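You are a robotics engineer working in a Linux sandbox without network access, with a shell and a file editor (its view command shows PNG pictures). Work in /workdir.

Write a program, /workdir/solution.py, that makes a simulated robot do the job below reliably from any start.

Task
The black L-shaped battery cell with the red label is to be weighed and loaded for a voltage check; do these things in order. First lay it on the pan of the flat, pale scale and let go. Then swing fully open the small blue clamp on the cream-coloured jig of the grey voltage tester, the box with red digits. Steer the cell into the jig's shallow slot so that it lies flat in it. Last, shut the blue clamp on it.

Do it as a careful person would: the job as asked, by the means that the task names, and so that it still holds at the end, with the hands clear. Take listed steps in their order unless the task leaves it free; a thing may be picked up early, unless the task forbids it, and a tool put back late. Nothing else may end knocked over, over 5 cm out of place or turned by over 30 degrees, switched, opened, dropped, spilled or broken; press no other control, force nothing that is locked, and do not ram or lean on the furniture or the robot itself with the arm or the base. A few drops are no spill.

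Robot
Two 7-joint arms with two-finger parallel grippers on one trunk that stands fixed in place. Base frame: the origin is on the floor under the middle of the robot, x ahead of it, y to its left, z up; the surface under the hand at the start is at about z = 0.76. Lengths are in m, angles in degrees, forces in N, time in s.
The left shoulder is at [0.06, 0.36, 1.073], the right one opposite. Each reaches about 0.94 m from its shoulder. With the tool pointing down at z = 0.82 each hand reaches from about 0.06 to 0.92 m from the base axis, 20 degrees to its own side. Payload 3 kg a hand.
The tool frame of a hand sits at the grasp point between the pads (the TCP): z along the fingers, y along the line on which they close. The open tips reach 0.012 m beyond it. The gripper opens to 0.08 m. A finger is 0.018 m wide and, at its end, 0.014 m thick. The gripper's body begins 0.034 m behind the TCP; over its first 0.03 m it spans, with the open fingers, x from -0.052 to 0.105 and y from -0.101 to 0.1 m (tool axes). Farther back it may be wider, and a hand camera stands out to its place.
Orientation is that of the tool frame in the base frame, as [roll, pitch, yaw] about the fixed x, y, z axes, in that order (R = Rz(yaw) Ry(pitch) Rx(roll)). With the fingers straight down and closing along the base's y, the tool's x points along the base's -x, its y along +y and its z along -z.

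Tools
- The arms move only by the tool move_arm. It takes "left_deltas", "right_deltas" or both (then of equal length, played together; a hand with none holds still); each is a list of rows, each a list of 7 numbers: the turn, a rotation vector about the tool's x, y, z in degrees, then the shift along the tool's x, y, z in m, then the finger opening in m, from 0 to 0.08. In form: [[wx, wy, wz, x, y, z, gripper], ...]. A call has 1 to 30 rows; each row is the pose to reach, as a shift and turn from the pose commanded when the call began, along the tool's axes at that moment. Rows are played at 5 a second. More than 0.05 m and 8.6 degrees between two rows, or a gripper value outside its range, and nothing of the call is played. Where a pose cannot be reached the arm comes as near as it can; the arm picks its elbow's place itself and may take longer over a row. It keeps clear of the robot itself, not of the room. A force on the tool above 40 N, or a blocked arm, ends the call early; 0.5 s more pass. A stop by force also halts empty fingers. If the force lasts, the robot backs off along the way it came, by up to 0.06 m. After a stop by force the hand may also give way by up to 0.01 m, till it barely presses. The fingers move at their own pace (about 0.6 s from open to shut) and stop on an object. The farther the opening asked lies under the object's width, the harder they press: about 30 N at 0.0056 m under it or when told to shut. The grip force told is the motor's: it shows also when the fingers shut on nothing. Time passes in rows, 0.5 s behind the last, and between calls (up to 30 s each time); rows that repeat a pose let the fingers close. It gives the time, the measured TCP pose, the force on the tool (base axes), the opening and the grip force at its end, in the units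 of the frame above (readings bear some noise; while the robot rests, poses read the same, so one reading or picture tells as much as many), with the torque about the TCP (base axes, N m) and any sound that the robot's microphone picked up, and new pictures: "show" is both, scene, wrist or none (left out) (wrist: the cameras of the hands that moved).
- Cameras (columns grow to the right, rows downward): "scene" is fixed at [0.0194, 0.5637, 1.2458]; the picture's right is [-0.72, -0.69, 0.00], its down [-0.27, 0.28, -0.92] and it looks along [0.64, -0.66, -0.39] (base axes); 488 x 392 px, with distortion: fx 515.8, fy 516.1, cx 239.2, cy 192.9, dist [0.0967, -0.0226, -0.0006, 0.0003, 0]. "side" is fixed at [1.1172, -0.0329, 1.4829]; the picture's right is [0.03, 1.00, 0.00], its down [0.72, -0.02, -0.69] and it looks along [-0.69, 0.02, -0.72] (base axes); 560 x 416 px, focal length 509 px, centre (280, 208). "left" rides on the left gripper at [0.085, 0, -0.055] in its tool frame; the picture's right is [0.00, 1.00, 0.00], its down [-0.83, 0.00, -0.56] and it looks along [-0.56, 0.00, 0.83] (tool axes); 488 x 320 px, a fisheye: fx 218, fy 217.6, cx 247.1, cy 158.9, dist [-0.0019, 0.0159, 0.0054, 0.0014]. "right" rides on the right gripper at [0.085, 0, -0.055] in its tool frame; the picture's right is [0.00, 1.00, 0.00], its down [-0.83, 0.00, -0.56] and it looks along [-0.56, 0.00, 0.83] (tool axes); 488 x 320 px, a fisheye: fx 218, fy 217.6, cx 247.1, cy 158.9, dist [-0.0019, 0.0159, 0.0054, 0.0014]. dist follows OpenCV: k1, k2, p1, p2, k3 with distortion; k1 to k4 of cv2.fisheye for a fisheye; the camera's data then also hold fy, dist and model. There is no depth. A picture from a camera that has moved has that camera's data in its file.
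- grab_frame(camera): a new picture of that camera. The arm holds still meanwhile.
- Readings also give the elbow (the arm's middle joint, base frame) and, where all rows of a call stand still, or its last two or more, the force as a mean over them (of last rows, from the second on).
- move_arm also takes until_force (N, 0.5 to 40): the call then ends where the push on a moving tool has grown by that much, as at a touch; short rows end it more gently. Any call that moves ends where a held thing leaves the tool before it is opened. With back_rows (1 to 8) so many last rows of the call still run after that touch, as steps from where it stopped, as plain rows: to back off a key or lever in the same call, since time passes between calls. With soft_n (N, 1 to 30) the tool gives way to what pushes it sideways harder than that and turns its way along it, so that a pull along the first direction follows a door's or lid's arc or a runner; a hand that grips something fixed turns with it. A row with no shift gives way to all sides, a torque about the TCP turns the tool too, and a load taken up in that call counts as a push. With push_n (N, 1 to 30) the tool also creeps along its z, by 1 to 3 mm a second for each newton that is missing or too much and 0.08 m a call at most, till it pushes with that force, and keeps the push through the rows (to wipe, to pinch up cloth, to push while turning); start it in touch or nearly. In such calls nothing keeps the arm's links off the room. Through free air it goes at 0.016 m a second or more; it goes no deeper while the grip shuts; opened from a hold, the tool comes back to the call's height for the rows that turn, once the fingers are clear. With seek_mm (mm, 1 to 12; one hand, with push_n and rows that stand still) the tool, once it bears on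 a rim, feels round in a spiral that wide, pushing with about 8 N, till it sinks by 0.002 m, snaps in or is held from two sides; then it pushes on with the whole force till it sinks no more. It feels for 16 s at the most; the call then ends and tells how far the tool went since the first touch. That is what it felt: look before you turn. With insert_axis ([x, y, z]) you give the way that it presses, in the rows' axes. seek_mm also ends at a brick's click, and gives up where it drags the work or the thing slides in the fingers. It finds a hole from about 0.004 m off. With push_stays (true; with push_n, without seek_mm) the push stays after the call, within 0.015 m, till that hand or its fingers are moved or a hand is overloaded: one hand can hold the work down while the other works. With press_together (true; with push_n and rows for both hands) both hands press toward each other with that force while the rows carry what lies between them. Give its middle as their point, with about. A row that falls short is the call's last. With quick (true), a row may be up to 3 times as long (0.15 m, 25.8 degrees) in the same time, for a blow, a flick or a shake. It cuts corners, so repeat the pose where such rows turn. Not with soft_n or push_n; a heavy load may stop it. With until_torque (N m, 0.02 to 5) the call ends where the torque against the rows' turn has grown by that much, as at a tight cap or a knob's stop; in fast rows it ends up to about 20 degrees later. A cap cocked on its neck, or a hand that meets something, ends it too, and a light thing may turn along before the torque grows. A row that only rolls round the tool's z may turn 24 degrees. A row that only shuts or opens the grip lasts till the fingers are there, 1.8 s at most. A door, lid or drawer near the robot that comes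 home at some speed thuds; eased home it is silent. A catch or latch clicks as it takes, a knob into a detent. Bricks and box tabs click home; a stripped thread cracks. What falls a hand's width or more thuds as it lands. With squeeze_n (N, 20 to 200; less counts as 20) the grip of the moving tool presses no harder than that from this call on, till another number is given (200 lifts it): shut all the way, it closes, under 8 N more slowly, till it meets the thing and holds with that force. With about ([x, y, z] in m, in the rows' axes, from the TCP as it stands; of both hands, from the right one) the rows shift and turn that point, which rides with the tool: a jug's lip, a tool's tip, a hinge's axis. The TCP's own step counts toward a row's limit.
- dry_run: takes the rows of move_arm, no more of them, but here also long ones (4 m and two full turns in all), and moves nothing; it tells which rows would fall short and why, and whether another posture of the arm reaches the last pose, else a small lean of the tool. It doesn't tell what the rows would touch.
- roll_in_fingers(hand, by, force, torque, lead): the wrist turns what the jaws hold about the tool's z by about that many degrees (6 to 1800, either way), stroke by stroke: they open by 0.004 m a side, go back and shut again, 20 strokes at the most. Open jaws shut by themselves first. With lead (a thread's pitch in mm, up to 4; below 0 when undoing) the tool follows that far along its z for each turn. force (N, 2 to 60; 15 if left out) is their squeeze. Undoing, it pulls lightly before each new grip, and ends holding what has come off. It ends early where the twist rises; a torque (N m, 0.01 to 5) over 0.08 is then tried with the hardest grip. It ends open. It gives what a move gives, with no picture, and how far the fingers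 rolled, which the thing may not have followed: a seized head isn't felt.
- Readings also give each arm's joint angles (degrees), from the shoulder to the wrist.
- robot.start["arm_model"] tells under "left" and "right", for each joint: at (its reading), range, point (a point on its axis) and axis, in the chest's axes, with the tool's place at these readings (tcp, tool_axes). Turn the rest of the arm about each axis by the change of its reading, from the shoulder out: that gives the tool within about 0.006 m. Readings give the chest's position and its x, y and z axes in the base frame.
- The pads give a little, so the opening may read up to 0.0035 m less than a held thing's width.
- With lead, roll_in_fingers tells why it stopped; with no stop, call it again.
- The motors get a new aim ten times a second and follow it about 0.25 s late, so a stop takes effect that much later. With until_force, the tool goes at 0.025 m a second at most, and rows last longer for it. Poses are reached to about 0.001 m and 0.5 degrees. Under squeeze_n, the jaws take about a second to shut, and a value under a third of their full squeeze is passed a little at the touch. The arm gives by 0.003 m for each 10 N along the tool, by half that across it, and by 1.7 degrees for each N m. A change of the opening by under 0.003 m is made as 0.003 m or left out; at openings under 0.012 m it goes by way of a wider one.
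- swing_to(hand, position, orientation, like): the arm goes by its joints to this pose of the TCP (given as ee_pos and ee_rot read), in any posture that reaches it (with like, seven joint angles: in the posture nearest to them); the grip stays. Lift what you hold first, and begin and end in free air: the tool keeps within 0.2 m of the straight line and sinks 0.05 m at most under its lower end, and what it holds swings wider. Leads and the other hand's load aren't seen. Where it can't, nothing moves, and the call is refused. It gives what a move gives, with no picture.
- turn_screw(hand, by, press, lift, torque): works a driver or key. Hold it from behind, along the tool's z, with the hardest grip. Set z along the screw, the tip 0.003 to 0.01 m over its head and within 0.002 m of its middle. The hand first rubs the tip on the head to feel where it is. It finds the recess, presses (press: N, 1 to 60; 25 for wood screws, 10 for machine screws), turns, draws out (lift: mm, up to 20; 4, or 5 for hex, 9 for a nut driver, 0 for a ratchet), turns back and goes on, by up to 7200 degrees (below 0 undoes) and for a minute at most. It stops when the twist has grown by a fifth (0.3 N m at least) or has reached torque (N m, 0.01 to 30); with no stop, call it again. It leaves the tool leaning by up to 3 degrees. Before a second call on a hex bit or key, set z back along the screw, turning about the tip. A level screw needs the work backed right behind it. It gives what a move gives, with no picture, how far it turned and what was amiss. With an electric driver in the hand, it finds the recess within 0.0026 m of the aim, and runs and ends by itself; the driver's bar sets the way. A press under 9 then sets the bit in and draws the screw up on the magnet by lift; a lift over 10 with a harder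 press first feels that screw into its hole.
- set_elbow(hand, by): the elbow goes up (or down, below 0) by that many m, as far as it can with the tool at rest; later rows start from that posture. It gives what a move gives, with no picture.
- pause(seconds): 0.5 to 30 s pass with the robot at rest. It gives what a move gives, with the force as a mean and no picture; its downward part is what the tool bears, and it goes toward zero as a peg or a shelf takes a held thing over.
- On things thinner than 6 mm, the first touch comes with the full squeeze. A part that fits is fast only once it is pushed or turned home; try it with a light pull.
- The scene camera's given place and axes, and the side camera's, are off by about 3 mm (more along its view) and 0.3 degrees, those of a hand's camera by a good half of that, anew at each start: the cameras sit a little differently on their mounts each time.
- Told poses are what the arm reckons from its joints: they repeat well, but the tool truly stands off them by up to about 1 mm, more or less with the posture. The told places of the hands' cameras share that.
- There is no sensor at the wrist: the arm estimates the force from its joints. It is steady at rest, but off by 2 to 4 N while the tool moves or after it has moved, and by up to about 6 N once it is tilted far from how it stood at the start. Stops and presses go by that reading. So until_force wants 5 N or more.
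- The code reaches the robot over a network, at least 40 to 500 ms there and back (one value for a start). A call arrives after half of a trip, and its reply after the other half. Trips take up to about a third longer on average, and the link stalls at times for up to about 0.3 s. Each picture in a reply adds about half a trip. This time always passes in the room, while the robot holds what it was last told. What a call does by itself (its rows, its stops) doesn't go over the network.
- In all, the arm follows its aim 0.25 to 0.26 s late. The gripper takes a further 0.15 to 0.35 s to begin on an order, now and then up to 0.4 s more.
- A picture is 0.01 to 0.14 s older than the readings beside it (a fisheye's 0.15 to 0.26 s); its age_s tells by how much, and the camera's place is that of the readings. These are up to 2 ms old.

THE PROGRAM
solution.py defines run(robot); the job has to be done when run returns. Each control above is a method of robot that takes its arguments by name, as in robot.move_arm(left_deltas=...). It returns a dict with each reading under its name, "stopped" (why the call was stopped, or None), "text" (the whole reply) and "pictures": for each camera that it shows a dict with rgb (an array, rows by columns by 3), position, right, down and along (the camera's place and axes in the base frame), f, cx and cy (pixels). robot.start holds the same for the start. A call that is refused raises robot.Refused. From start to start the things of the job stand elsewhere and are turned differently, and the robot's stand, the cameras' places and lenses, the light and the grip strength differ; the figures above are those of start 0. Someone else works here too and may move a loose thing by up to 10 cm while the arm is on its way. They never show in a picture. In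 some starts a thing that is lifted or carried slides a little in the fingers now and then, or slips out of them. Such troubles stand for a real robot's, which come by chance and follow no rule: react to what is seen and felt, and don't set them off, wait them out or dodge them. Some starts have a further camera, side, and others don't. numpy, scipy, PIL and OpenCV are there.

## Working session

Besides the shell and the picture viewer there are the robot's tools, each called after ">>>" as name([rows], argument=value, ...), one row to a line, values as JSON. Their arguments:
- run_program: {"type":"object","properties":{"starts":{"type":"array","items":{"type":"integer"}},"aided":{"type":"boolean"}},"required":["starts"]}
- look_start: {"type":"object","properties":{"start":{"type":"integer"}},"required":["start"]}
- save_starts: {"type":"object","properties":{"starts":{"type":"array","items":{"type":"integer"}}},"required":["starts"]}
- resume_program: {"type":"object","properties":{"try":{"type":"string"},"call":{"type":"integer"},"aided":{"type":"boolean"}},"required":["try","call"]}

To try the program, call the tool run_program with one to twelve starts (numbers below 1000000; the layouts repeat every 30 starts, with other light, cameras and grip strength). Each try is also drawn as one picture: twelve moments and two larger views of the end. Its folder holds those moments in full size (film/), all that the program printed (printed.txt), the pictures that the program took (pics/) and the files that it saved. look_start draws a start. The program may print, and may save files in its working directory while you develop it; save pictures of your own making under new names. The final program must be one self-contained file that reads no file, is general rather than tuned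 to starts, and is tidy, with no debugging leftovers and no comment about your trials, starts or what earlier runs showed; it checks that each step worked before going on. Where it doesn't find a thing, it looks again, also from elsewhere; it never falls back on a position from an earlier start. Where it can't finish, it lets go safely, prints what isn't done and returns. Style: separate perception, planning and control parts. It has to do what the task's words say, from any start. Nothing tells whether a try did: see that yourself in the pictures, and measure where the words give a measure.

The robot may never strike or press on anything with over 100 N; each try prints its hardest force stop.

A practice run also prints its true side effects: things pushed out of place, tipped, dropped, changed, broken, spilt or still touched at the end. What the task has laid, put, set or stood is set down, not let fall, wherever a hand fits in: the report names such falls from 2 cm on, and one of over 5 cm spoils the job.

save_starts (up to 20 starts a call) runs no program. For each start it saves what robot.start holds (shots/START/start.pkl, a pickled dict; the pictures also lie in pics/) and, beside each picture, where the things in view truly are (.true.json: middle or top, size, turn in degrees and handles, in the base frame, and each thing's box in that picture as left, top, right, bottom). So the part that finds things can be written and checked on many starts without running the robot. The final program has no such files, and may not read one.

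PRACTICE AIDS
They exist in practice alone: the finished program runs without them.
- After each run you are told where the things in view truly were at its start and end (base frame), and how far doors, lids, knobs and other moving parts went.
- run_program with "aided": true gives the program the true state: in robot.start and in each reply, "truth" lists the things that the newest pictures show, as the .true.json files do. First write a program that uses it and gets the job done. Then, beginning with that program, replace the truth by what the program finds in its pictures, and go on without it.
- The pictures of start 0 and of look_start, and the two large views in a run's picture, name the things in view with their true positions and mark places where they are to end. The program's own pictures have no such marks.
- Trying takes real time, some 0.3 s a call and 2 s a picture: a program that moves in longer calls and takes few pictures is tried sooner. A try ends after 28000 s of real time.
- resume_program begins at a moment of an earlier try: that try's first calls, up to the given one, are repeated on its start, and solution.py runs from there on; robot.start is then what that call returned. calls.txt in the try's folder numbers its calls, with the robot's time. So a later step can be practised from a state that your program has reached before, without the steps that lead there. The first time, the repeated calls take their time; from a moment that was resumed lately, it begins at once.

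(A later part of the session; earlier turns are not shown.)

```bash
cd /workdir; sed -n '/^> line_up/,/^< lower/p' runs/029_start120/log.txt | cut -c1-190
```

```text
> line_up
   #83 look left v17 [637.0 -119.6 803.8 y-89.9 t0.2]
< track held [648.8 -129.3 791.2 y-89.7 t0.1] -> [648.8 -129.3 791.2 y-89.7 t0.1] (0.3s)
< track_held_cell [9.7 11.8 -12.6 y0.2 t0.1] -> [648.8 -129.3 791.2 y-89.7 t0.1] (1.2s)
< track jig [648.6 -130.4 777.8 y0.0 t0.0] -> [649.6 -128.7 777.2 y0.4 t0.4] (0.2s)
   #84 t198.4 l n2 g0.0  [ 638.1 -118.8  796.8] [179.8   0.   90.1] F [-0.2 -1.8  0.5] op 0.035 24.6 q [ 40  57   0  71   0  52 -50]  
   #85 look left v18 [638.1 -118.8 796.8 y-89.9 t0.2]
< track held [650.0 -128.7 784.5 y-89.7 t0.1] -> [650.0 -128.7 784.5 y-89.7 t0.1] (0.3s)
< track_held_cell [9.7 11.8 -12.6 y0.2 t0.1] -> [650.0 -128.7 784.5 y-89.7 t0.1] (1.2s)
< track jig [649.6 -128.7 777.2 y0.4 t0.0] -> [649.4 -128.8 777.4 y0.4 t0.5] (0.2s)
   #86 t202.6 l n2 g0.0  [ 636.9 -119.3  796.6] [-179.9    0.4   90.1] F [ 0.5 -0.8  0.5] op 0.035 23.8 q [ 40  57   0  72   0  51 -50]  
   #87 look left v19 [636.8 -119.3 796.5 y-89.9 t0.4]
< track held [648.6 -129.1 784.1 y-89.7 t0.3] -> [648.6 -129.1 784.1 y-89.7 t0.3] (0.3s)
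< track_held_cell [9.9 11.9 -12.4 y0.2 t0.1] -> [648.6 -129.1 784.1 y-89.7 t0.3] (1.1s)
< track jig [649.4 -128.8 777.4 y0.4 t0.0] -> [649.4 -128.9 777.3 y0.4 t0.4] (0.2s)
   #88 t206.7 l n2 g0.0  [ 638.1 -119.   797.8] [179.8   0.   90.1] F [ 0.7 -0.3 -0.3] op 0.035 24.2 q [ 40  57   0  72   0  52 -50]  
   #89 look left v20 [638.1 -118.9 797.7 y-89.9 t0.2]
< track held [649.8 -128.8 785.2 y-89.7 t0.2] -> [649.8 -128.8 785.2 y-89.7 t0.2] (0.3s)
< track_held_cell [9.8 11.8 -12.4 y0.2 t0.2] -> [649.8 -128.8 785.2 y-89.7 t0.2] (1.2s)
< track jig [649.4 -128.9 777.3 y0.4 t0.0] -> [649.3 -128.9 777.5 y0.5 t0.5] (0.2s)
   #90 t210.7 l n2 g0.0  [ 638.2 -118.8  796.2] [179.8  -0.1  90.6] F [-0.2 -0.9  0.2] op 0.035 24.0 q [ 40  57   0  71   0  52 -50]  
   #91 look left v21 [638.2 -118.8 796.3 y-89.4 t0.2]
< track held [649.9 -128.8 783.8 y-89.2 t0.1] -> [649.9 -128.8 783.8 y-89.3 t0.1] (0.3s)
< track_held_cell [9.9 11.7 -12.5 y0.2 t0.2] -> [649.9 -128.8 783.8 y-89.3 t0.1] (1.1s)
< track jig [649.3 -128.9 777.5 y0.5 t0.0] -> [649.2 -129.0 777.2 y0.5 t0.6] (0.2s)
   #92 t214.7 l n2 g0.0  [ 637.  -119.5  797. ] [179.9  -0.1  90.2] F [0.5 0.5 0.4] op 0.035 24.4 q [ 40  57   0  72   0  52 -50]  
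   #93 look left v22 [636.9 -119.4 796.9 y-89.8 t0.1]
< track held [648.5 -129.5 784.3 y-89.7 t0.3] -> [648.5 -129.5 784.3 y-89.7 t0.3] (0.3s)
< track_held_cell [10.1 11.5 -12.5 y0.1 t0.3] -> [648.5 -129.5 784.3 y-89.7 t0.3] (1.1s)
< track jig [649.2 -129.0 777.2 y0.5 t0.0] -> [649.3 -128.9 777.3 y0.4 t0.4] (0.2s)
   #94 t218.8 l n2 g0.0  [ 637.3 -118.3  797. ] [179.7   0.6  90.2] F [ 1.7 -0.6  0.2] op 0.035 24.0 q [ 40  56   0  72   0  50 -50]  
   #95 look left v23 [637.2 -118.4 796.9 y-89.8 t0.7]
< track held [649.0 -128.7 784.2 y-89.7 t0.5] -> [649.0 -128.7 784.2 y-89.7 t0.5] (0.3s)
< track_held_cell [10.2 11.6 -12.6 y0.1 t0.3] -> [649.0 -128.7 784.2 y-89.7 t0.5] (1.1s)
< track jig [649.3 -128.9 777.3 y0.4 t0.0] -> [649.1 -129.0 777.0 y0.4 t0.7] (0.2s)
< line_up -> True (9.5s)
   #96 t224.4 l n13 g0.0 {'until_force': 6} [ 638.1 -119.3  790.3] [179.9  -0.2  90.7] F [ 2.2 -0.7  1.4] op 0.035 23.9 q [ 40  58   0  71   0  52 -50] row 10 (left hand): F changed by as mu
< lower [649.1 -129.0 777.0 y-89.6 t0.0] -> 0.4970427058765825 (0.0s)
```

>>> run_program(starts=[121,122,123,124,125,126,127,128,129,130,131,239])

```text
start 121: the program ran to its end; ended at 208 s after 106 calls; force stops 0; side effects: none; picture: runs/030_start121/film.png
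truly, at the start (base frame, m): red-flagged battery cell middle [0.415, 0.045, 0.762], turned -76.0 degrees; small steel-top scale pan top [0.718, 0.275, 0.778], turned -90.0 degrees; blue tester clamp middle [0.698, -0.111, 0.796], turned to -0.0 degrees (shut 0.0, open 62.0); tester jig top [0.65, -0.08, 0.778], turned -90.0 degrees; gauge zero key middle [0.62, 0.1, 0.921], slid to -0.0 (shut 0.0, open 0.002); orange gauge lifter middle [0.638, 0.125, 0.828], slid to -0.0 (shut 0.0, open 0.02); small steel-top scale tare button middle [0.614, 0.22, 0.779], slid to -0.0 (shut 0.0, open 0.002); battery cell middle [0.524, -0.473, 0.862], turned -89.0 degrees; thickness gauge middle [0.675, 0.1, 0.855], turned -90.0 degrees; battery cell middle [0.425, -0.475, 0.862], turned -88.0 degrees; cell tabs middle [0.562, -0.503, 0.863], turned to 17.4 degrees (shut 0.0, open 20.0); cell tabs middle [0.463, -0.505, 0.863], turned to 17.4 degrees (shut 0.0, open 20.0); cell tabs middle [0.459, 0.024, 0.762], turned to -0.0 degrees (shut 0.0, open 20.0); small steel-top scale middle [0.7, 0.275, 0.769], turned -90.0 degrees; cell tray middle [0.426, -0.537, 0.861], turned -89.0 degrees; cell tabs middle [0.364, -0.507, 0.863], turned to 17.4 degrees (shut 0.0, open 20.0)
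truly, at the end (base frame, m): red-flagged battery cell middle [0.65, -0.08, 0.78], turned -90.0 degrees; small steel-top scale pan top [0.718, 0.275, 0.778], turned -90.0 degrees; blue tester clamp middle [0.698, -0.111, 0.796], turned to 0.8 degrees (shut 0.0, open 62.0); tester jig top [0.65, -0.08, 0.778], turned -90.0 degrees; cell tabs middle [0.367, -0.631, 0.863], turned to 12.7 degrees (shut 0.0, open 20.0); battery cell middle [0.329, -0.601, 0.862], turned -89.0 degrees; cell tabs middle [0.364, -0.507, 0.863], turned to 17.4 degrees (shut 0.0, open 20.0); cell tray middle [0.426, -0.537, 0.861], turned -89.0 degrees; cell tray middle [0.426, -0.537, 0.852], turned -89.0 degrees; battery cell middle [0.326, -0.478, 0.862], turned -89.0 degrees; cell tray middle [0.426, -0.537, 0.842], turned -89.0 degrees; battery cell middle [0.425, -0.475, 0.862], turned -88.0 degrees; cell tabs middle [0.463, -0.505, 0.863], turned to 17.4 degrees (shut 0.0, open 20.0); battery cell middle [0.527, -0.597, 0.862], turned -89.0 degrees; cell tray middle [0.426, -0.537, 0.833], turned -89.0 degrees; cell tray middle [0.426, -0.537, 0.823], turned -89.0 degrees
truly, parts that move: blue tester clamp turns from 0 (shut) to 62 (open) degrees: -0 at the start, -0 to 62 on the way, 0.8 at the end; gauge zero key slides from 0 (shut) to 2 (open) mm: -0 at the start, -0 to -0 on the way, -0 at the end; orange gauge lifter slides from 0 (shut) to 20 (open) mm: -0 at the start, -0 to -0 on the way, -0 at the end; small steel-top scale tare button slides from 0 (shut) to 2 (open) mm: -0 at the start, -0 to -0 on the way, -0 at the end; cell tabs turns from 0 (shut) to 20 (open) degrees: 17.4 at the start, 17.4 to 17.4 on the way, 17.4 at the end; cell tabs turns from 0 (shut) to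 20 (open) degrees: 17.4 at the start, 17.4 to 17.4 on the way, 17.4 at the end; cell tabs turns from 0 (shut) to 20 (open) degrees: -0 at the start, -0 to -0 on the way, -0 at the end; cell tabs turns from 0 (shut) to 20 (open) degrees: 17.4 at the start, 17.4 to 17.4 on the way, 17.4 at the end
Done: find the cell, the scale and the jig
Done: lay the cell on the scale
Done: open the clamp
Done: lay the cell in the slot
Done: shut the clamp on the cell

start 122: the program ran to its end; ended at 216 s after 108 calls; force stops 0; side effects: none; picture: runs/030_start122/film.png
truly, at the start (base frame, m): red-flagged battery cell middle [0.426, -0.111, 0.762], turned -61.0 degrees; small steel-top scale pan top [0.768, 0.275, 0.778], turned -90.0 degrees; blue tester clamp middle [0.748, -0.111, 0.796], turned to -0.0 degrees (shut 0.0, open 62.0); tester jig top [0.7, -0.08, 0.778], turned -90.0 degrees; gauge zero key middle [0.67, 0.1, 0.921], slid to -0.0 (shut 0.0, open 0.002); battery cell middle [0.475, -0.475, 0.862], turned -88.0 degrees; battery cell middle [0.574, -0.473, 0.862], turned -89.0 degrees; cell tabs middle [0.513, -0.505, 0.863], turned to 17.4 degrees (shut 0.0, open 20.0); orange gauge lifter middle [0.688, 0.125, 0.828], slid to -0.0 (shut 0.0, open 0.02); cell tabs middle [0.473, -0.12, 0.762], turned to -0.0 degrees (shut 0.0, open 20.0); battery cell middle [0.376, -0.478, 0.862], turned -89.0 degrees; cell tabs middle [0.414, -0.507, 0.863], turned to 17.4 degrees (shut 0.0, open 20.0); cell tabs middle [0.612, -0.503, 0.863], turned to 17.4 degrees (shut 0.0, open 20.0); cell tray middle [0.476, -0.537, 0.861], turned -89.0 degrees; cell tray middle [0.476, -0.537, 0.852], turned -89.0 degrees; small steel-top scale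 tare button middle [0.664, 0.22, 0.779], slid to -0.0 (shut 0.0, open 0.002)
truly, at the end (base frame, m): red-flagged battery cell middle [0.7, -0.08, 0.78], turned -90.0 degrees; small steel-top scale pan top [0.768, 0.275, 0.778], turned -90.0 degrees; blue tester clamp middle [0.748, -0.111, 0.796], turned to 0.8 degrees (shut 0.0, open 62.0); tester jig top [0.7, -0.08, 0.778], turned -90.0 degrees; battery cell middle [0.379, -0.601, 0.862], turned -89.0 degrees; cell tabs middle [0.417, -0.631, 0.863], turned to 12.7 degrees (shut 0.0, open 20.0); cell tabs middle [0.414, -0.507, 0.863], turned to 17.4 degrees (shut 0.0, open 20.0); battery cell middle [0.376, -0.478, 0.862], turned -89.0 degrees; cell tray middle [0.476, -0.537, 0.861], turned -89.0 degrees; cell tray middle [0.476, -0.537, 0.852], turned -89.0 degrees; battery cell middle [0.475, -0.475, 0.862], turned -88.0 degrees; cell tray middle [0.476, -0.537, 0.842], turned -89.0 degrees; cell tabs middle [0.513, -0.505, 0.863], turned to 17.4 degrees (shut 0.0, open 20.0); cell tray middle [0.476, -0.537, 0.833], turned -89.0 degrees; battery cell middle [0.477, -0.803, 0.877], turned -91.0 degrees; cell tray middle [0.476, -0.537, 0.823], turned -89.0 degrees
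truly, parts that move: blue tester clamp turns from 0 (shut) to 62 (open) degrees: -0 at the start, -0 to 62 on the way, 0.8 at the end; gauge zero key slides from 0 (shut) to 2 (open) mm: -0 at the start, -0 to -0 on the way, -0 at the end; cell tabs turns from 0 (shut) to 20 (open) degrees: 17.4 at the start, 17.4 to 17.4 on the way, 17.4 at the end; orange gauge lifter slides from 0 (shut) to 20 (open) mm: -0 at the start, -0 to -0 on the way, -0 at the end; cell tabs turns from 0 (shut) to 20 (open) degrees: -0 at the start, -0 to -0 on the way, -0 at the end; cell tabs turns from 0 (shut) to 20 (open) degrees: 17.4 at the start, 17.4 to 17.4 on the way, 17.4 at the end; cell tabs turns from 0 (shut) to 20 (open) degrees: 17.4 at the start, 17.4 to 17.4 on the way, 17.4 at the end; small steel-top scale tare button slides from 0 (shut) to 2 (open) mm: -0 at the start, -0 to -0 on the way, -0 at the end
Done: find the cell, the scale and the jig
Done: lay the cell on the scale
Done: open the clamp
Done: lay the cell in the slot
Done: shut the clamp on the cell

start 123: the program ran to its end; ended at 274 s after 142 calls; force stops 0; side effects: none; picture: runs/030_start123/film.png
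truly, at the start (base frame, m): red-flagged battery cell middle [0.533, 0.166, 0.762], turned 102.0 degrees; small steel-top scale pan top [0.718, 0.225, 0.778], turned -90.0 degrees; blue tester clamp middle [0.698, -0.161, 0.796], turned to -0.0 degrees (shut 0.0, open 62.0); tester jig top [0.65, -0.13, 0.778], turned -90.0 degrees; gauge zero key middle [0.62, 0.05, 0.921], slid to -0.0 (shut 0.0, open 0.002); orange gauge lifter middle [0.638, 0.075, 0.828], slid to -0.0 (shut 0.0, open 0.02); small steel-top scale tare button middle [0.614, 0.17, 0.779], slid to -0.0 (shut 0.0, open 0.002); small steel-top scale middle [0.7, 0.225, 0.769], turned -90.0 degrees; thickness gauge middle [0.675, 0.05, 0.855], turned -90.0 degrees; cell tabs middle [0.49, 0.188, 0.762], turned to -0.0 degrees (shut 0.0, open 20.0); red air valve middle [0.944, -0.18, 0.953], turned to 0.0 degrees (shut 0.0, open 90.0); battery cell middle [0.524, -0.523, 0.862], turned -89.0 degrees; cell tabs middle [0.562, -0.553, 0.863], turned to 17.4 degrees (shut 0.0, open 20.0); cell tabs middle [0.463, -0.555, 0.863], turned to 17.4 degrees (shut 0.0, open 20.0); battery cell middle [0.425, -0.525, 0.862], turned -88.0 degrees; battery cell middle [0.666, -0.515, 0.767], turned -88.0 degrees
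truly, at the end (base frame, m): red-flagged battery cell middle [0.65, -0.13, 0.78], turned -90.0 degrees; small steel-top scale pan top [0.718, 0.225, 0.778], turned -90.0 degrees; blue tester clamp middle [0.698, -0.161, 0.796], turned to 0.8 degrees (shut 0.0, open 62.0); tester jig top [0.65, -0.13, 0.778], turned -90.0 degrees; battery cell middle [0.329, -0.651, 0.862], turned -89.0 degrees; cell tabs middle [0.364, -0.557, 0.863], turned to 17.4 degrees (shut 0.0, open 20.0); cell tabs middle [0.367, -0.681, 0.863], turned to 12.7 degrees (shut 0.0, open 20.0); cell tray middle [0.426, -0.587, 0.861], turned -89.0 degrees; battery cell middle [0.326, -0.528, 0.862], turned -89.0 degrees; cell tray middle [0.426, -0.587, 0.852], turned -89.0 degrees; battery cell middle [0.425, -0.525, 0.862], turned -88.0 degrees; cell tabs middle [0.463, -0.555, 0.863], turned to 17.4 degrees (shut 0.0, open 20.0); cell tray middle [0.426, -0.587, 0.842], turned -89.0 degrees; cell tray middle [0.426, -0.587, 0.833], turned -89.0 degrees; cell tray middle [0.426, -0.587, 0.823], turned -89.0 degrees; battery cell middle [0.527, -0.647, 0.862], turned -89.0 degrees
truly, parts that move: blue tester clamp turns from 0 (shut) to 62 (open) degrees: -0 at the start, -0 to 62 on the way, 0.8 at the end; gauge zero key slides from 0 (shut) to 2 (open) mm: -0 at the start, -0 to -0 on the way, -0 at the end; orange gauge lifter slides from 0 (shut) to 20 (open) mm: -0 at the start, -0 to -0 on the way, -0 at the end; small steel-top scale tare button slides from 0 (shut) to 2 (open) mm: -0 at the start, -0 to -0 on the way, -0 at the end; cell tabs turns from 0 (shut) to 20 (open) degrees: -0 at the start, -0 to -0 on the way, -0 at the end; red air valve turns from 0 (shut) to 90 (open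) degrees: 0 at the start, 0 to 0 on the way, 0 at the end; cell tabs turns from 0 (shut) to 20 (open) degrees: 17.4 at the start, 17.4 to 17.4 on the way, 17.4 at the end; cell tabs turns from 0 (shut) to 20 (open) degrees: 17.4 at the start, 17.4 to 17.4 on the way, 17.4 at the end
Done: find the cell, the scale and the jig
Done: lay the cell on the scale
Done: open the clamp
Done: lay the cell in the slot
Done: shut the clamp on the cell

start 124: the program ran to its end; ended at 306 s after 147 calls; force stops 0; side effects: none; picture: runs/030_start124/film.png
truly, at the start (base frame, m): red-flagged battery cell middle [0.481, -0.105, 0.762], turned 99.0 degrees; small steel-top scale pan top [0.718, 0.175, 0.778], turned -90.0 degrees; blue tester clamp middle [0.698, -0.211, 0.796], turned to -0.0 degrees (shut 0.0, open 62.0); tester jig top [0.65, -0.18, 0.778], turned -90.0 degrees; gauge zero key middle [0.619, 0.0, 0.921], slid to -0.0 (shut 0.0, open 0.002); orange gauge lifter middle [0.638, 0.025, 0.828], slid to -0.0 (shut 0.0, open 0.02); small steel-top scale tare button middle [0.614, 0.12, 0.779], slid to -0.0 (shut 0.0, open 0.002); thickness gauge middle [0.675, 0.0, 0.855], turned -90.0 degrees; small steel-top scale middle [0.7, 0.175, 0.769], turned -90.0 degrees; battery cell middle [0.524, -0.573, 0.862], turned -89.0 degrees; cell tabs middle [0.562, -0.603, 0.863], turned to 17.4 degrees (shut 0.0, open 20.0); battery cell middle [0.425, -0.575, 0.862], turned -88.0 degrees; cell tabs middle [0.463, -0.605, 0.863], turned to 17.4 degrees (shut 0.0, open 20.0); cell tabs middle [0.439, -0.08, 0.762], turned to -0.0 degrees (shut 0.0, open 20.0); tester power switch middle [0.737, -0.128, 0.801], turned to 22.0 degrees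 (shut -22.0, open 22.0); cell tray middle [0.426, -0.637, 0.861], turned -89.0 degrees
truly, at the end (base frame, m): red-flagged battery cell middle [0.65, -0.18, 0.78], turned -90.0 degrees; small steel-top scale pan top [0.718, 0.175, 0.778], turned -90.0 degrees; blue tester clamp middle [0.698, -0.211, 0.796], turned to 0.8 degrees (shut 0.0, open 62.0); tester jig top [0.65, -0.18, 0.778], turned -90.0 degrees; cell tabs middle [0.364, -0.607, 0.863], turned to 17.4 degrees (shut 0.0, open 20.0); battery cell middle [0.326, -0.578, 0.862], turned -89.0 degrees; battery cell middle [0.425, -0.575, 0.862], turned -88.0 degrees; cell tray middle [0.426, -0.637, 0.861], turned -89.0 degrees; battery cell middle [0.329, -0.701, 0.862], turned -89.0 degrees; cell tray middle [0.426, -0.637, 0.852], turned -89.0 degrees; cell tabs middle [0.463, -0.605, 0.863], turned to 17.4 degrees (shut 0.0, open 20.0); cell tabs middle [0.367, -0.731, 0.863], turned to 12.7 degrees (shut 0.0, open 20.0); cell tray middle [0.426, -0.637, 0.842], turned -89.0 degrees; cell tray middle [0.426, -0.637, 0.833], turned -89.0 degrees; cell tray middle [0.426, -0.637, 0.823], turned -89.0 degrees; battery cell middle [0.524, -0.573, 0.862], turned -89.0 degrees
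truly, parts that move: blue tester clamp turns from 0 (shut) to 62 (open) degrees: -0 at the start, -0 to 62 on the way, 0.8 at the end; gauge zero key slides from 0 (shut) to 2 (open) mm: -0 at the start, -0 to -0 on the way, -0 at the end; orange gauge lifter slides from 0 (shut) to 20 (open) mm: -0 at the start, -0 to -0 on the way, -0 at the end; small steel-top scale tare button slides from 0 (shut) to 2 (open) mm: -0 at the start, -0 to -0 on the way, -0 at the end; cell tabs turns from 0 (shut) to 20 (open) degrees: 17.4 at the start, 17.4 to 17.4 on the way, 17.4 at the end; cell tabs turns from 0 (shut) to 20 (open) degrees: 17.4 at the start, 17.4 to 17.4 on the way, 17.4 at the end; cell tabs turns from 0 (shut) to 20 (open) degrees: -0 at the start, -0 to -0 on the way, -0 at the end; tester power switch turns from -22 (shut) to 22 (open) degrees: 22 at the start, 22 to 22 on the way, 22 at the end
Done: find the cell, the scale and the jig
Done: lay the cell on the scale
Done: open the clamp
Done: lay the cell in the slot
Done: shut the clamp on the cell

start 125: the program ran to its end; ended at 248 s after 123 calls; force stops 0; side effects: none; picture: runs/030_start125/film.png
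truly, at the start (base frame, m): red-flagged battery cell middle [0.306, -0.003, 0.762], turned 75.0 degrees; small steel-top scale pan top [0.618, 0.225, 0.778], turned -90.0 degrees; blue tester clamp middle [0.598, -0.161, 0.796], turned to -0.0 degrees (shut 0.0, open 62.0); tester jig top [0.55, -0.13, 0.778], turned -90.0 degrees; gauge zero key middle [0.52, 0.05, 0.921], slid to -0.0 (shut 0.0, open 0.002); orange gauge lifter middle [0.538, 0.075, 0.828], slid to -0.0 (shut 0.0, open 0.02); small steel-top scale middle [0.6, 0.225, 0.769], turned -90.0 degrees; thickness gauge middle [0.575, 0.05, 0.855], turned -90.0 degrees; small steel-top scale tare button middle [0.514, 0.17, 0.779], slid to -0.0 (shut 0.0, open 0.002); red air valve middle [0.844, -0.18, 0.953], turned to 0.0 degrees (shut 0.0, open 90.0); recheck bin middle [0.85, 0.25, 0.79], turned -90.0 degrees; tester power switch middle [0.637, -0.078, 0.801], turned to 22.0 degrees (shut -22.0, open 22.0); reject bin middle [0.85, 0.1, 0.79], turned -90.0 degrees; battery cell middle [0.85, 0.25, 0.768], turned 0.0 degrees; line breaker middle [0.817, -0.045, 0.82], turned to 22.0 degrees (shut -22.0, open 22.0); battery cell middle [0.424, -0.523, 0.862], turned -89.0 degrees
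truly, at the end (base frame, m): red-flagged battery cell middle [0.55, -0.13, 0.78], turned -90.0 degrees; small steel-top scale pan top [0.618, 0.225, 0.778], turned -90.0 degrees; blue tester clamp middle [0.598, -0.161, 0.796], turned to 0.8 degrees (shut 0.0, open 62.0); tester jig top [0.55, -0.13, 0.778], turned -90.0 degrees; cell tray middle [0.326, -0.587, 0.861], turned -89.0 degrees; cell tabs middle [0.363, -0.555, 0.863], turned to 17.4 degrees (shut 0.0, open 20.0); battery cell middle [0.427, -0.647, 0.862], turned -89.0 degrees; battery cell middle [0.325, -0.525, 0.862], turned -88.0 degrees; battery cell middle [0.424, -0.523, 0.862], turned -89.0 degrees; cell tabs middle [0.267, -0.681, 0.863], turned to 12.7 degrees (shut 0.0, open 20.0); cell tabs middle [0.264, -0.557, 0.863], turned to 17.4 degrees (shut 0.0, open 20.0); cell tabs middle [0.465, -0.677, 0.863], turned to 16.5 degrees (shut 0.0, open 20.0); cell tabs middle [0.462, -0.553, 0.863], turned to 17.4 degrees (shut 0.0, open 20.0); battery cell middle [0.229, -0.651, 0.862], turned -89.0 degrees; battery cell middle [0.226, -0.527, 0.862], turned -89.0 degrees; cell tray middle [0.325, -0.587, 0.785], turned -89.0 degrees
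truly, parts that move: blue tester clamp turns from 0 (shut) to 62 (open) degrees: -0 at the start, -0 to 62 on the way, 0.8 at the end; gauge zero key slides from 0 (shut) to 2 (open) mm: -0 at the start, -0 to -0 on the way, -0 at the end; orange gauge lifter slides from 0 (shut) to 20 (open) mm: -0 at the start, -0 to -0 on the way, -0 at the end; small steel-top scale tare button slides from 0 (shut) to 2 (open) mm: -0 at the start, -0 to -0 on the way, -0 at the end; red air valve turns from 0 (shut) to 90 (open) degrees: 0 at the start, 0 to 0 on the way, 0 at the end; tester power switch turns from -22 (shut) to 22 (open) degrees: 22 at the start, 22 to 22 on the way, 22 at the end; line breaker turns from -22 (shut) to 22 (open) degrees: 22 at the start, 22 to 22 on the way, 22 at the end; cell tabs turns from 0 (shut) to 20 (open) degrees: 17.4 at the start, -0.6 to 17.4 on the way, -0 at the end
Done: find the cell, the scale and the jig
Done: lay the cell on the scale
Done: open the clamp
Done: lay the cell in the slot
Done: shut the clamp on the cell

start 126: the program ran to its end; ended at 220 s after 110 calls; force stops 0; side effects: none; picture: runs/030_start126/film.png
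truly, at the start (base frame, m): red-flagged battery cell middle [0.379, -0.028, 0.762], turned -61.0 degrees; small steel-top scale pan top [0.718, 0.275, 0.778], turned -90.0 degrees; blue tester clamp middle [0.698, -0.111, 0.796], turned to -0.0 degrees (shut 0.0, open 62.0); tester jig top [0.65, -0.08, 0.778], turned -90.0 degrees; gauge zero key middle [0.619, 0.1, 0.921], slid to -0.0 (shut 0.0, open 0.002); orange gauge lifter middle [0.638, 0.125, 0.828], slid to -0.0 (shut 0.0, open 0.02); small steel-top scale tare button middle [0.614, 0.22, 0.779], slid to -0.0 (shut 0.0, open 0.002); battery cell middle [0.524, -0.473, 0.862], turned -89.0 degrees; cell tabs middle [0.427, -0.037, 0.762], turned to -0.0 degrees (shut 0.0, open 20.0); battery cell middle [0.425, -0.475, 0.862], turned -88.0 degrees; cell tabs middle [0.562, -0.503, 0.863], turned to 17.4 degrees (shut 0.0, open 20.0); cell tabs middle [0.463, -0.505, 0.863], turned to 17.4 degrees (shut 0.0, open 20.0); thickness gauge middle [0.675, 0.1, 0.855], turned -90.0 degrees; small steel-top scale middle [0.7, 0.275, 0.769], turned -90.0 degrees; battery cell middle [0.327, -0.477, 0.862], turned -88.0 degrees; cell tray middle [0.426, -0.537, 0.861], turned -89.0 degrees
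truly, at the end (base frame, m): red-flagged battery cell middle [0.65, -0.079, 0.78], turned -90.0 degrees; small steel-top scale pan top [0.718, 0.275, 0.778], turned -90.0 degrees; blue tester clamp middle [0.698, -0.111, 0.796], turned to 0.8 degrees (shut 0.0, open 62.0); tester jig top [0.65, -0.08, 0.778], turned -90.0 degrees; cell tabs middle [0.368, -0.631, 0.863], turned to 12.7 degrees (shut 0.0, open 20.0); battery cell middle [0.33, -0.601, 0.862], turned -89.0 degrees; cell tabs middle [0.364, -0.507, 0.863], turned to 17.4 degrees (shut 0.0, open 20.0); cell tray middle [0.426, -0.537, 0.861], turned -89.0 degrees; cell tray middle [0.426, -0.537, 0.852], turned -89.0 degrees; battery cell middle [0.327, -0.477, 0.862], turned -88.0 degrees; cell tray middle [0.426, -0.537, 0.842], turned -89.0 degrees; battery cell middle [0.425, -0.475, 0.862], turned -88.0 degrees; cell tabs middle [0.463, -0.505, 0.863], turned to 17.4 degrees (shut 0.0, open 20.0); battery cell middle [0.527, -0.597, 0.862], turned -89.0 degrees; cell tray middle [0.426, -0.537, 0.833], turned -89.0 degrees; cell tray middle [0.426, -0.537, 0.823], turned -89.0 degrees
truly, parts that move: blue tester clamp turns from 0 (shut) to 62 (open) degrees: -0 at the start, -0 to 62 on the way, 0.8 at the end; gauge zero key slides from 0 (shut) to 2 (open) mm: -0 at the start, -0 to -0 on the way, -0 at the end; orange gauge lifter slides from 0 (shut) to 20 (open) mm: -0 at the start, -0 to -0 on the way, -0 at the end; small steel-top scale tare button slides from 0 (shut) to 2 (open) mm: -0 at the start, -0 to -0 on the way, -0 at the end; cell tabs turns from 0 (shut) to 20 (open) degrees: -0 at the start, -0 to -0 on the way, -0 at the end; cell tabs turns from 0 (shut) to 20 (open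) degrees: 17.4 at the start, 17.4 to 17.4 on the way, 17.4 at the end; cell tabs turns from 0 (shut) to 20 (open) degrees: 17.4 at the start, 17.4 to 17.4 on the way, 17.4 at the end; cell tabs turns from 0 (shut) to 20 (open) degrees: 17.4 at the start, 17.4 to 17.4 on the way, 17.4 at the end
Done: find the cell, the scale and the jig
Done: lay the cell on the scale
Done: open the clamp
Done: lay the cell in the slot
Done: shut the clamp on the cell

start 127: the program ran to its end; ended at 316 s after 163 calls; force stops 0; side effects: none; picture: runs/030_start127/film.png
truly, at the start (base frame, m): red-flagged battery cell middle [0.411, 0.039, 0.762], turned 57.0 degrees; small steel-top scale pan top [0.768, 0.275, 0.778], turned -90.0 degrees; blue tester clamp middle [0.748, -0.111, 0.796], turned to -0.0 degrees (shut 0.0, open 62.0); tester jig top [0.7, -0.08, 0.778], turned -90.0 degrees; gauge zero key middle [0.67, 0.1, 0.921], slid to -0.0 (shut 0.0, open 0.002); orange gauge lifter middle [0.688, 0.125, 0.828], slid to -0.0 (shut 0.0, open 0.02); battery cell middle [0.574, -0.473, 0.862], turned -89.0 degrees; small steel-top scale tare button middle [0.664, 0.22, 0.779], slid to -0.0 (shut 0.0, open 0.002); cell tabs middle [0.396, 0.085, 0.762], turned to -0.0 degrees (shut 0.0, open 20.0); cell tabs middle [0.612, -0.503, 0.863], turned to 17.4 degrees (shut 0.0, open 20.0); thickness gauge middle [0.725, 0.1, 0.855], turned -90.0 degrees; cell tabs middle [0.513, -0.505, 0.863], turned to 17.4 degrees (shut 0.0, open 20.0); battery cell middle [0.475, -0.475, 0.862], turned -88.0 degrees; cell tray middle [0.476, -0.537, 0.861], turned -89.0 degrees; cell tray middle [0.476, -0.537, 0.852], turned -89.0 degrees; cell tabs middle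 [0.414, -0.507, 0.863], turned to 17.4 degrees (shut 0.0, open 20.0)
truly, at the end (base frame, m): red-flagged battery cell middle [0.7, -0.08, 0.78], turned -90.0 degrees; small steel-top scale pan top [0.768, 0.275, 0.778], turned -90.0 degrees; blue tester clamp middle [0.748, -0.111, 0.796], turned to 0.8 degrees (shut 0.0, open 62.0); tester jig top [0.7, -0.08, 0.778], turned -90.0 degrees; battery cell middle [0.379, -0.601, 0.862], turned -89.0 degrees; cell tabs middle [0.417, -0.631, 0.863], turned to 12.7 degrees (shut 0.0, open 20.0); cell tabs middle [0.414, -0.507, 0.863], turned to 17.4 degrees (shut 0.0, open 20.0); battery cell middle [0.376, -0.478, 0.862], turned -89.0 degrees; cell tray middle [0.476, -0.537, 0.861], turned -89.0 degrees; cell tray middle [0.476, -0.537, 0.852], turned -89.0 degrees; battery cell middle [0.475, -0.475, 0.862], turned -88.0 degrees; cell tray middle [0.476, -0.537, 0.842], turned -89.0 degrees; cell tabs middle [0.513, -0.505, 0.863], turned to 17.4 degrees (shut 0.0, open 20.0); cell tray middle [0.476, -0.537, 0.833], turned -89.0 degrees; battery cell middle [0.477, -0.803, 0.877], turned -91.0 degrees; cell tray middle [0.476, -0.537, 0.823], turned -89.0 degrees
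truly, parts that move: blue tester clamp turns from 0 (shut) to 62 (open) degrees: -0 at the start, -0 to 62 on the way, 0.8 at the end; gauge zero key slides from 0 (shut) to 2 (open) mm: -0 at the start, -0 to -0 on the way, -0 at the end; orange gauge lifter slides from 0 (shut) to 20 (open) mm: -0 at the start, -0 to -0 on the way, -0 at the end; small steel-top scale tare button slides from 0 (shut) to 2 (open) mm: -0 at the start, -0 to -0 on the way, -0 at the end; cell tabs turns from 0 (shut) to 20 (open) degrees: -0 at the start, -0 to -0 on the way, -0 at the end; cell tabs turns from 0 (shut) to 20 (open) degrees: 17.4 at the start, 17.4 to 17.4 on the way, 17.4 at the end; cell tabs turns from 0 (shut) to 20 (open) degrees: 17.4 at the start, 17.4 to 17.4 on the way, 17.4 at the end; cell tabs turns from 0 (shut) to 20 (open) degrees: 17.4 at the start, 17.4 to 17.4 on the way, 17.4 at the end
Done: find the cell, the scale and the jig
Done: lay the cell on the scale
Done: open the clamp
Done: lay the cell in the slot
Done: shut the clamp on the cell

start 128: the program ran to its end; ended at 274 s after 120 calls; force stops 0; side effects: none; picture: runs/030_start128/film.png
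truly, at the start (base frame, m): red-flagged battery cell middle [0.416, -0.191, 0.762], turned -80.0 degrees; small steel-top scale pan top [0.718, 0.175, 0.778], turned -90.0 degrees; blue tester clamp middle [0.698, -0.211, 0.796], turned to -0.0 degrees (shut 0.0, open 62.0); tester jig top [0.65, -0.18, 0.778], turned -90.0 degrees; gauge zero key middle [0.619, 0.0, 0.921], slid to -0.0 (shut 0.0, open 0.002); battery cell middle [0.524, -0.573, 0.862], turned -89.0 degrees; orange gauge lifter middle [0.638, 0.025, 0.828], slid to -0.0 (shut 0.0, open 0.02); cell tabs middle [0.562, -0.603, 0.863], turned to 17.4 degrees (shut 0.0, open 20.0); battery cell middle [0.425, -0.575, 0.862], turned -88.0 degrees; cell tabs middle [0.458, -0.215, 0.762], turned to -0.0 degrees (shut 0.0, open 20.0); cell tabs middle [0.463, -0.605, 0.863], turned to 17.4 degrees (shut 0.0, open 20.0); small steel-top scale tare button middle [0.614, 0.12, 0.779], slid to -0.0 (shut 0.0, open 0.002); cell tray middle [0.426, -0.637, 0.861], turned -89.0 degrees; thickness gauge middle [0.675, 0.0, 0.855], turned -90.0 degrees; cell tabs middle [0.364, -0.607, 0.863], turned to 17.4 degrees (shut 0.0, open 20.0); cell tray middle [0.426, -0.637, 0.852], turned -89.0 degrees
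truly, at the end (base frame, m): red-flagged battery cell middle [0.65, -0.18, 0.78], turned -89.0 degrees; small steel-top scale pan top [0.718, 0.175, 0.778], turned -90.0 degrees; blue tester clamp middle [0.698, -0.211, 0.796], turned to 0.8 degrees (shut 0.0, open 62.0); tester jig top [0.65, -0.18, 0.778], turned -90.0 degrees; cell tabs middle [0.364, -0.607, 0.863], turned to 17.4 degrees (shut 0.0, open 20.0); battery cell middle [0.326, -0.578, 0.862], turned -89.0 degrees; battery cell middle [0.425, -0.575, 0.862], turned -88.0 degrees; cell tray middle [0.426, -0.637, 0.861], turned -89.0 degrees; battery cell middle [0.329, -0.701, 0.862], turned -89.0 degrees; cell tray middle [0.426, -0.637, 0.852], turned -89.0 degrees; cell tabs middle [0.463, -0.605, 0.863], turned to 17.4 degrees (shut 0.0, open 20.0); cell tabs middle [0.367, -0.731, 0.863], turned to 12.7 degrees (shut 0.0, open 20.0); cell tray middle [0.426, -0.637, 0.842], turned -89.0 degrees; battery cell middle [0.524, -0.573, 0.862], turned -89.0 degrees; battery cell middle [0.527, -0.697, 0.862], turned -89.0 degrees; cell tabs middle [0.562, -0.603, 0.863], turned to 17.4 degrees (shut 0.0, open 20.0)
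truly, parts that move: blue tester clamp turns from 0 (shut) to 62 (open) degrees: -0 at the start, -0 to 62 on the way, 0.8 at the end; gauge zero key slides from 0 (shut) to 2 (open) mm: -0 at the start, -0 to -0 on the way, -0 at the end; orange gauge lifter slides from 0 (shut) to 20 (open) mm: -0 at the start, -0 to -0 on the way, -0 at the end; cell tabs turns from 0 (shut) to 20 (open) degrees: 17.4 at the start, 17.4 to 17.4 on the way, 17.4 at the end; cell tabs turns from 0 (shut) to 20 (open) degrees: -0 at the start, -0 to -0 on the way, -0 at the end; cell tabs turns from 0 (shut) to 20 (open) degrees: 17.4 at the start, 17.4 to 17.4 on the way, 17.4 at the end; small steel-top scale tare button slides from 0 (shut) to 2 (open) mm: -0 at the start, -0 to -0 on the way, -0 at the end; cell tabs turns from 0 (shut) to 20 (open) degrees: 17.4 at the start, 17.4 to 17.4 on the way, 17.4 at the end
Done: find the cell, the scale and the jig
Done: lay the cell on the scale
Done: open the clamp
Done: lay the cell in the slot
Done: shut the clamp on the cell

start 129: the program ran to its end; ended at 249 s after 117 calls; force stops 1, the hardest at 40 N; side effects: none; picture: runs/030_start129/film.png
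truly, at the start (base frame, m): red-flagged battery cell middle [0.516, -0.132, 0.762], turned -169.0 degrees; small steel-top scale pan top [0.718, 0.225, 0.778], turned -90.0 degrees; blue tester clamp middle [0.698, -0.161, 0.796], turned to -0.0 degrees (shut 0.0, open 62.0); tester jig top [0.65, -0.13, 0.778], turned -90.0 degrees; gauge zero key middle [0.62, 0.05, 0.921], slid to -0.0 (shut 0.0, open 0.002); orange gauge lifter middle [0.638, 0.075, 0.828], slid to -0.0 (shut 0.0, open 0.02); thickness gauge middle [0.675, 0.05, 0.855], turned -90.0 degrees; small steel-top scale tare button middle [0.614, 0.17, 0.779], slid to -0.0 (shut 0.0, open 0.002); battery cell middle [0.425, -0.525, 0.862], turned -88.0 degrees; battery cell middle [0.524, -0.523, 0.862], turned -89.0 degrees; cell tabs middle [0.463, -0.555, 0.863], turned to 17.4 degrees (shut 0.0, open 20.0); cell tabs middle [0.493, -0.175, 0.762], turned to -0.0 degrees (shut 0.0, open 20.0); battery cell middle [0.326, -0.528, 0.862], turned -89.0 degrees; cell tabs middle [0.364, -0.557, 0.863], turned to 17.4 degrees (shut 0.0, open 20.0); cell tabs middle [0.562, -0.553, 0.863], turned to 17.4 degrees (shut 0.0, open 20.0); small steel-top scale middle [0.7, 0.225, 0.769], turned -90.0 degrees
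truly, at the end (base frame, m): red-flagged battery cell middle [0.65, -0.129, 0.78], turned -90.0 degrees; small steel-top scale pan top [0.718, 0.225, 0.778], turned -90.0 degrees; blue tester clamp middle [0.698, -0.161, 0.796], turned to 0.8 degrees (shut 0.0, open 62.0); tester jig top [0.65, -0.13, 0.778], turned -90.0 degrees; battery cell middle [0.329, -0.651, 0.862], turned -89.0 degrees; cell tabs middle [0.364, -0.557, 0.863], turned to 17.4 degrees (shut 0.0, open 20.0); cell tabs middle [0.367, -0.681, 0.863], turned to 12.7 degrees (shut 0.0, open 20.0); cell tray middle [0.426, -0.587, 0.861], turned -89.0 degrees; battery cell middle [0.326, -0.528, 0.862], turned -89.0 degrees; cell tray middle [0.426, -0.587, 0.852], turned -89.0 degrees; battery cell middle [0.425, -0.525, 0.862], turned -88.0 degrees; cell tabs middle [0.463, -0.555, 0.863], turned to 17.4 degrees (shut 0.0, open 20.0); cell tray middle [0.426, -0.587, 0.842], turned -89.0 degrees; cell tray middle [0.426, -0.587, 0.833], turned -89.0 degrees; cell tray middle [0.426, -0.587, 0.823], turned -89.0 degrees; battery cell middle [0.527, -0.647, 0.862], turned -89.0 degrees
truly, parts that move: blue tester clamp turns from 0 (shut) to 62 (open) degrees: -0 at the start, -0 to 62 on the way, 0.8 at the end; gauge zero key slides from 0 (shut) to 2 (open) mm: -0 at the start, -0 to -0 on the way, -0 at the end; orange gauge lifter slides from 0 (shut) to 20 (open) mm: -0 at the start, -0 to -0 on the way, -0 at the end; small steel-top scale tare button slides from 0 (shut) to 2 (open) mm: -0 at the start, -0 to -0 on the way, -0 at the end; cell tabs turns from 0 (shut) to 20 (open) degrees: 17.4 at the start, 17.4 to 17.4 on the way, 17.4 at the end; cell tabs turns from 0 (shut) to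 20 (open) degrees: -0 at the start, -0 to -0 on the way, -0 at the end; cell tabs turns from 0 (shut) to 20 (open) degrees: 17.4 at the start, 17.4 to 17.4 on the way, 17.4 at the end; cell tabs turns from 0 (shut) to 20 (open) degrees: 17.4 at the start, 17.4 to 17.4 on the way, 17.4 at the end
Done: find the cell, the scale and the jig
Done: lay the cell on the scale
Done: open the clamp
Done: lay the cell in the slot
Done: shut the clamp on the cell

start 130: the program ran to its end; ended at 260 s after 127 calls; force stops 0; side effects: none; picture: runs/030_start130/film.png
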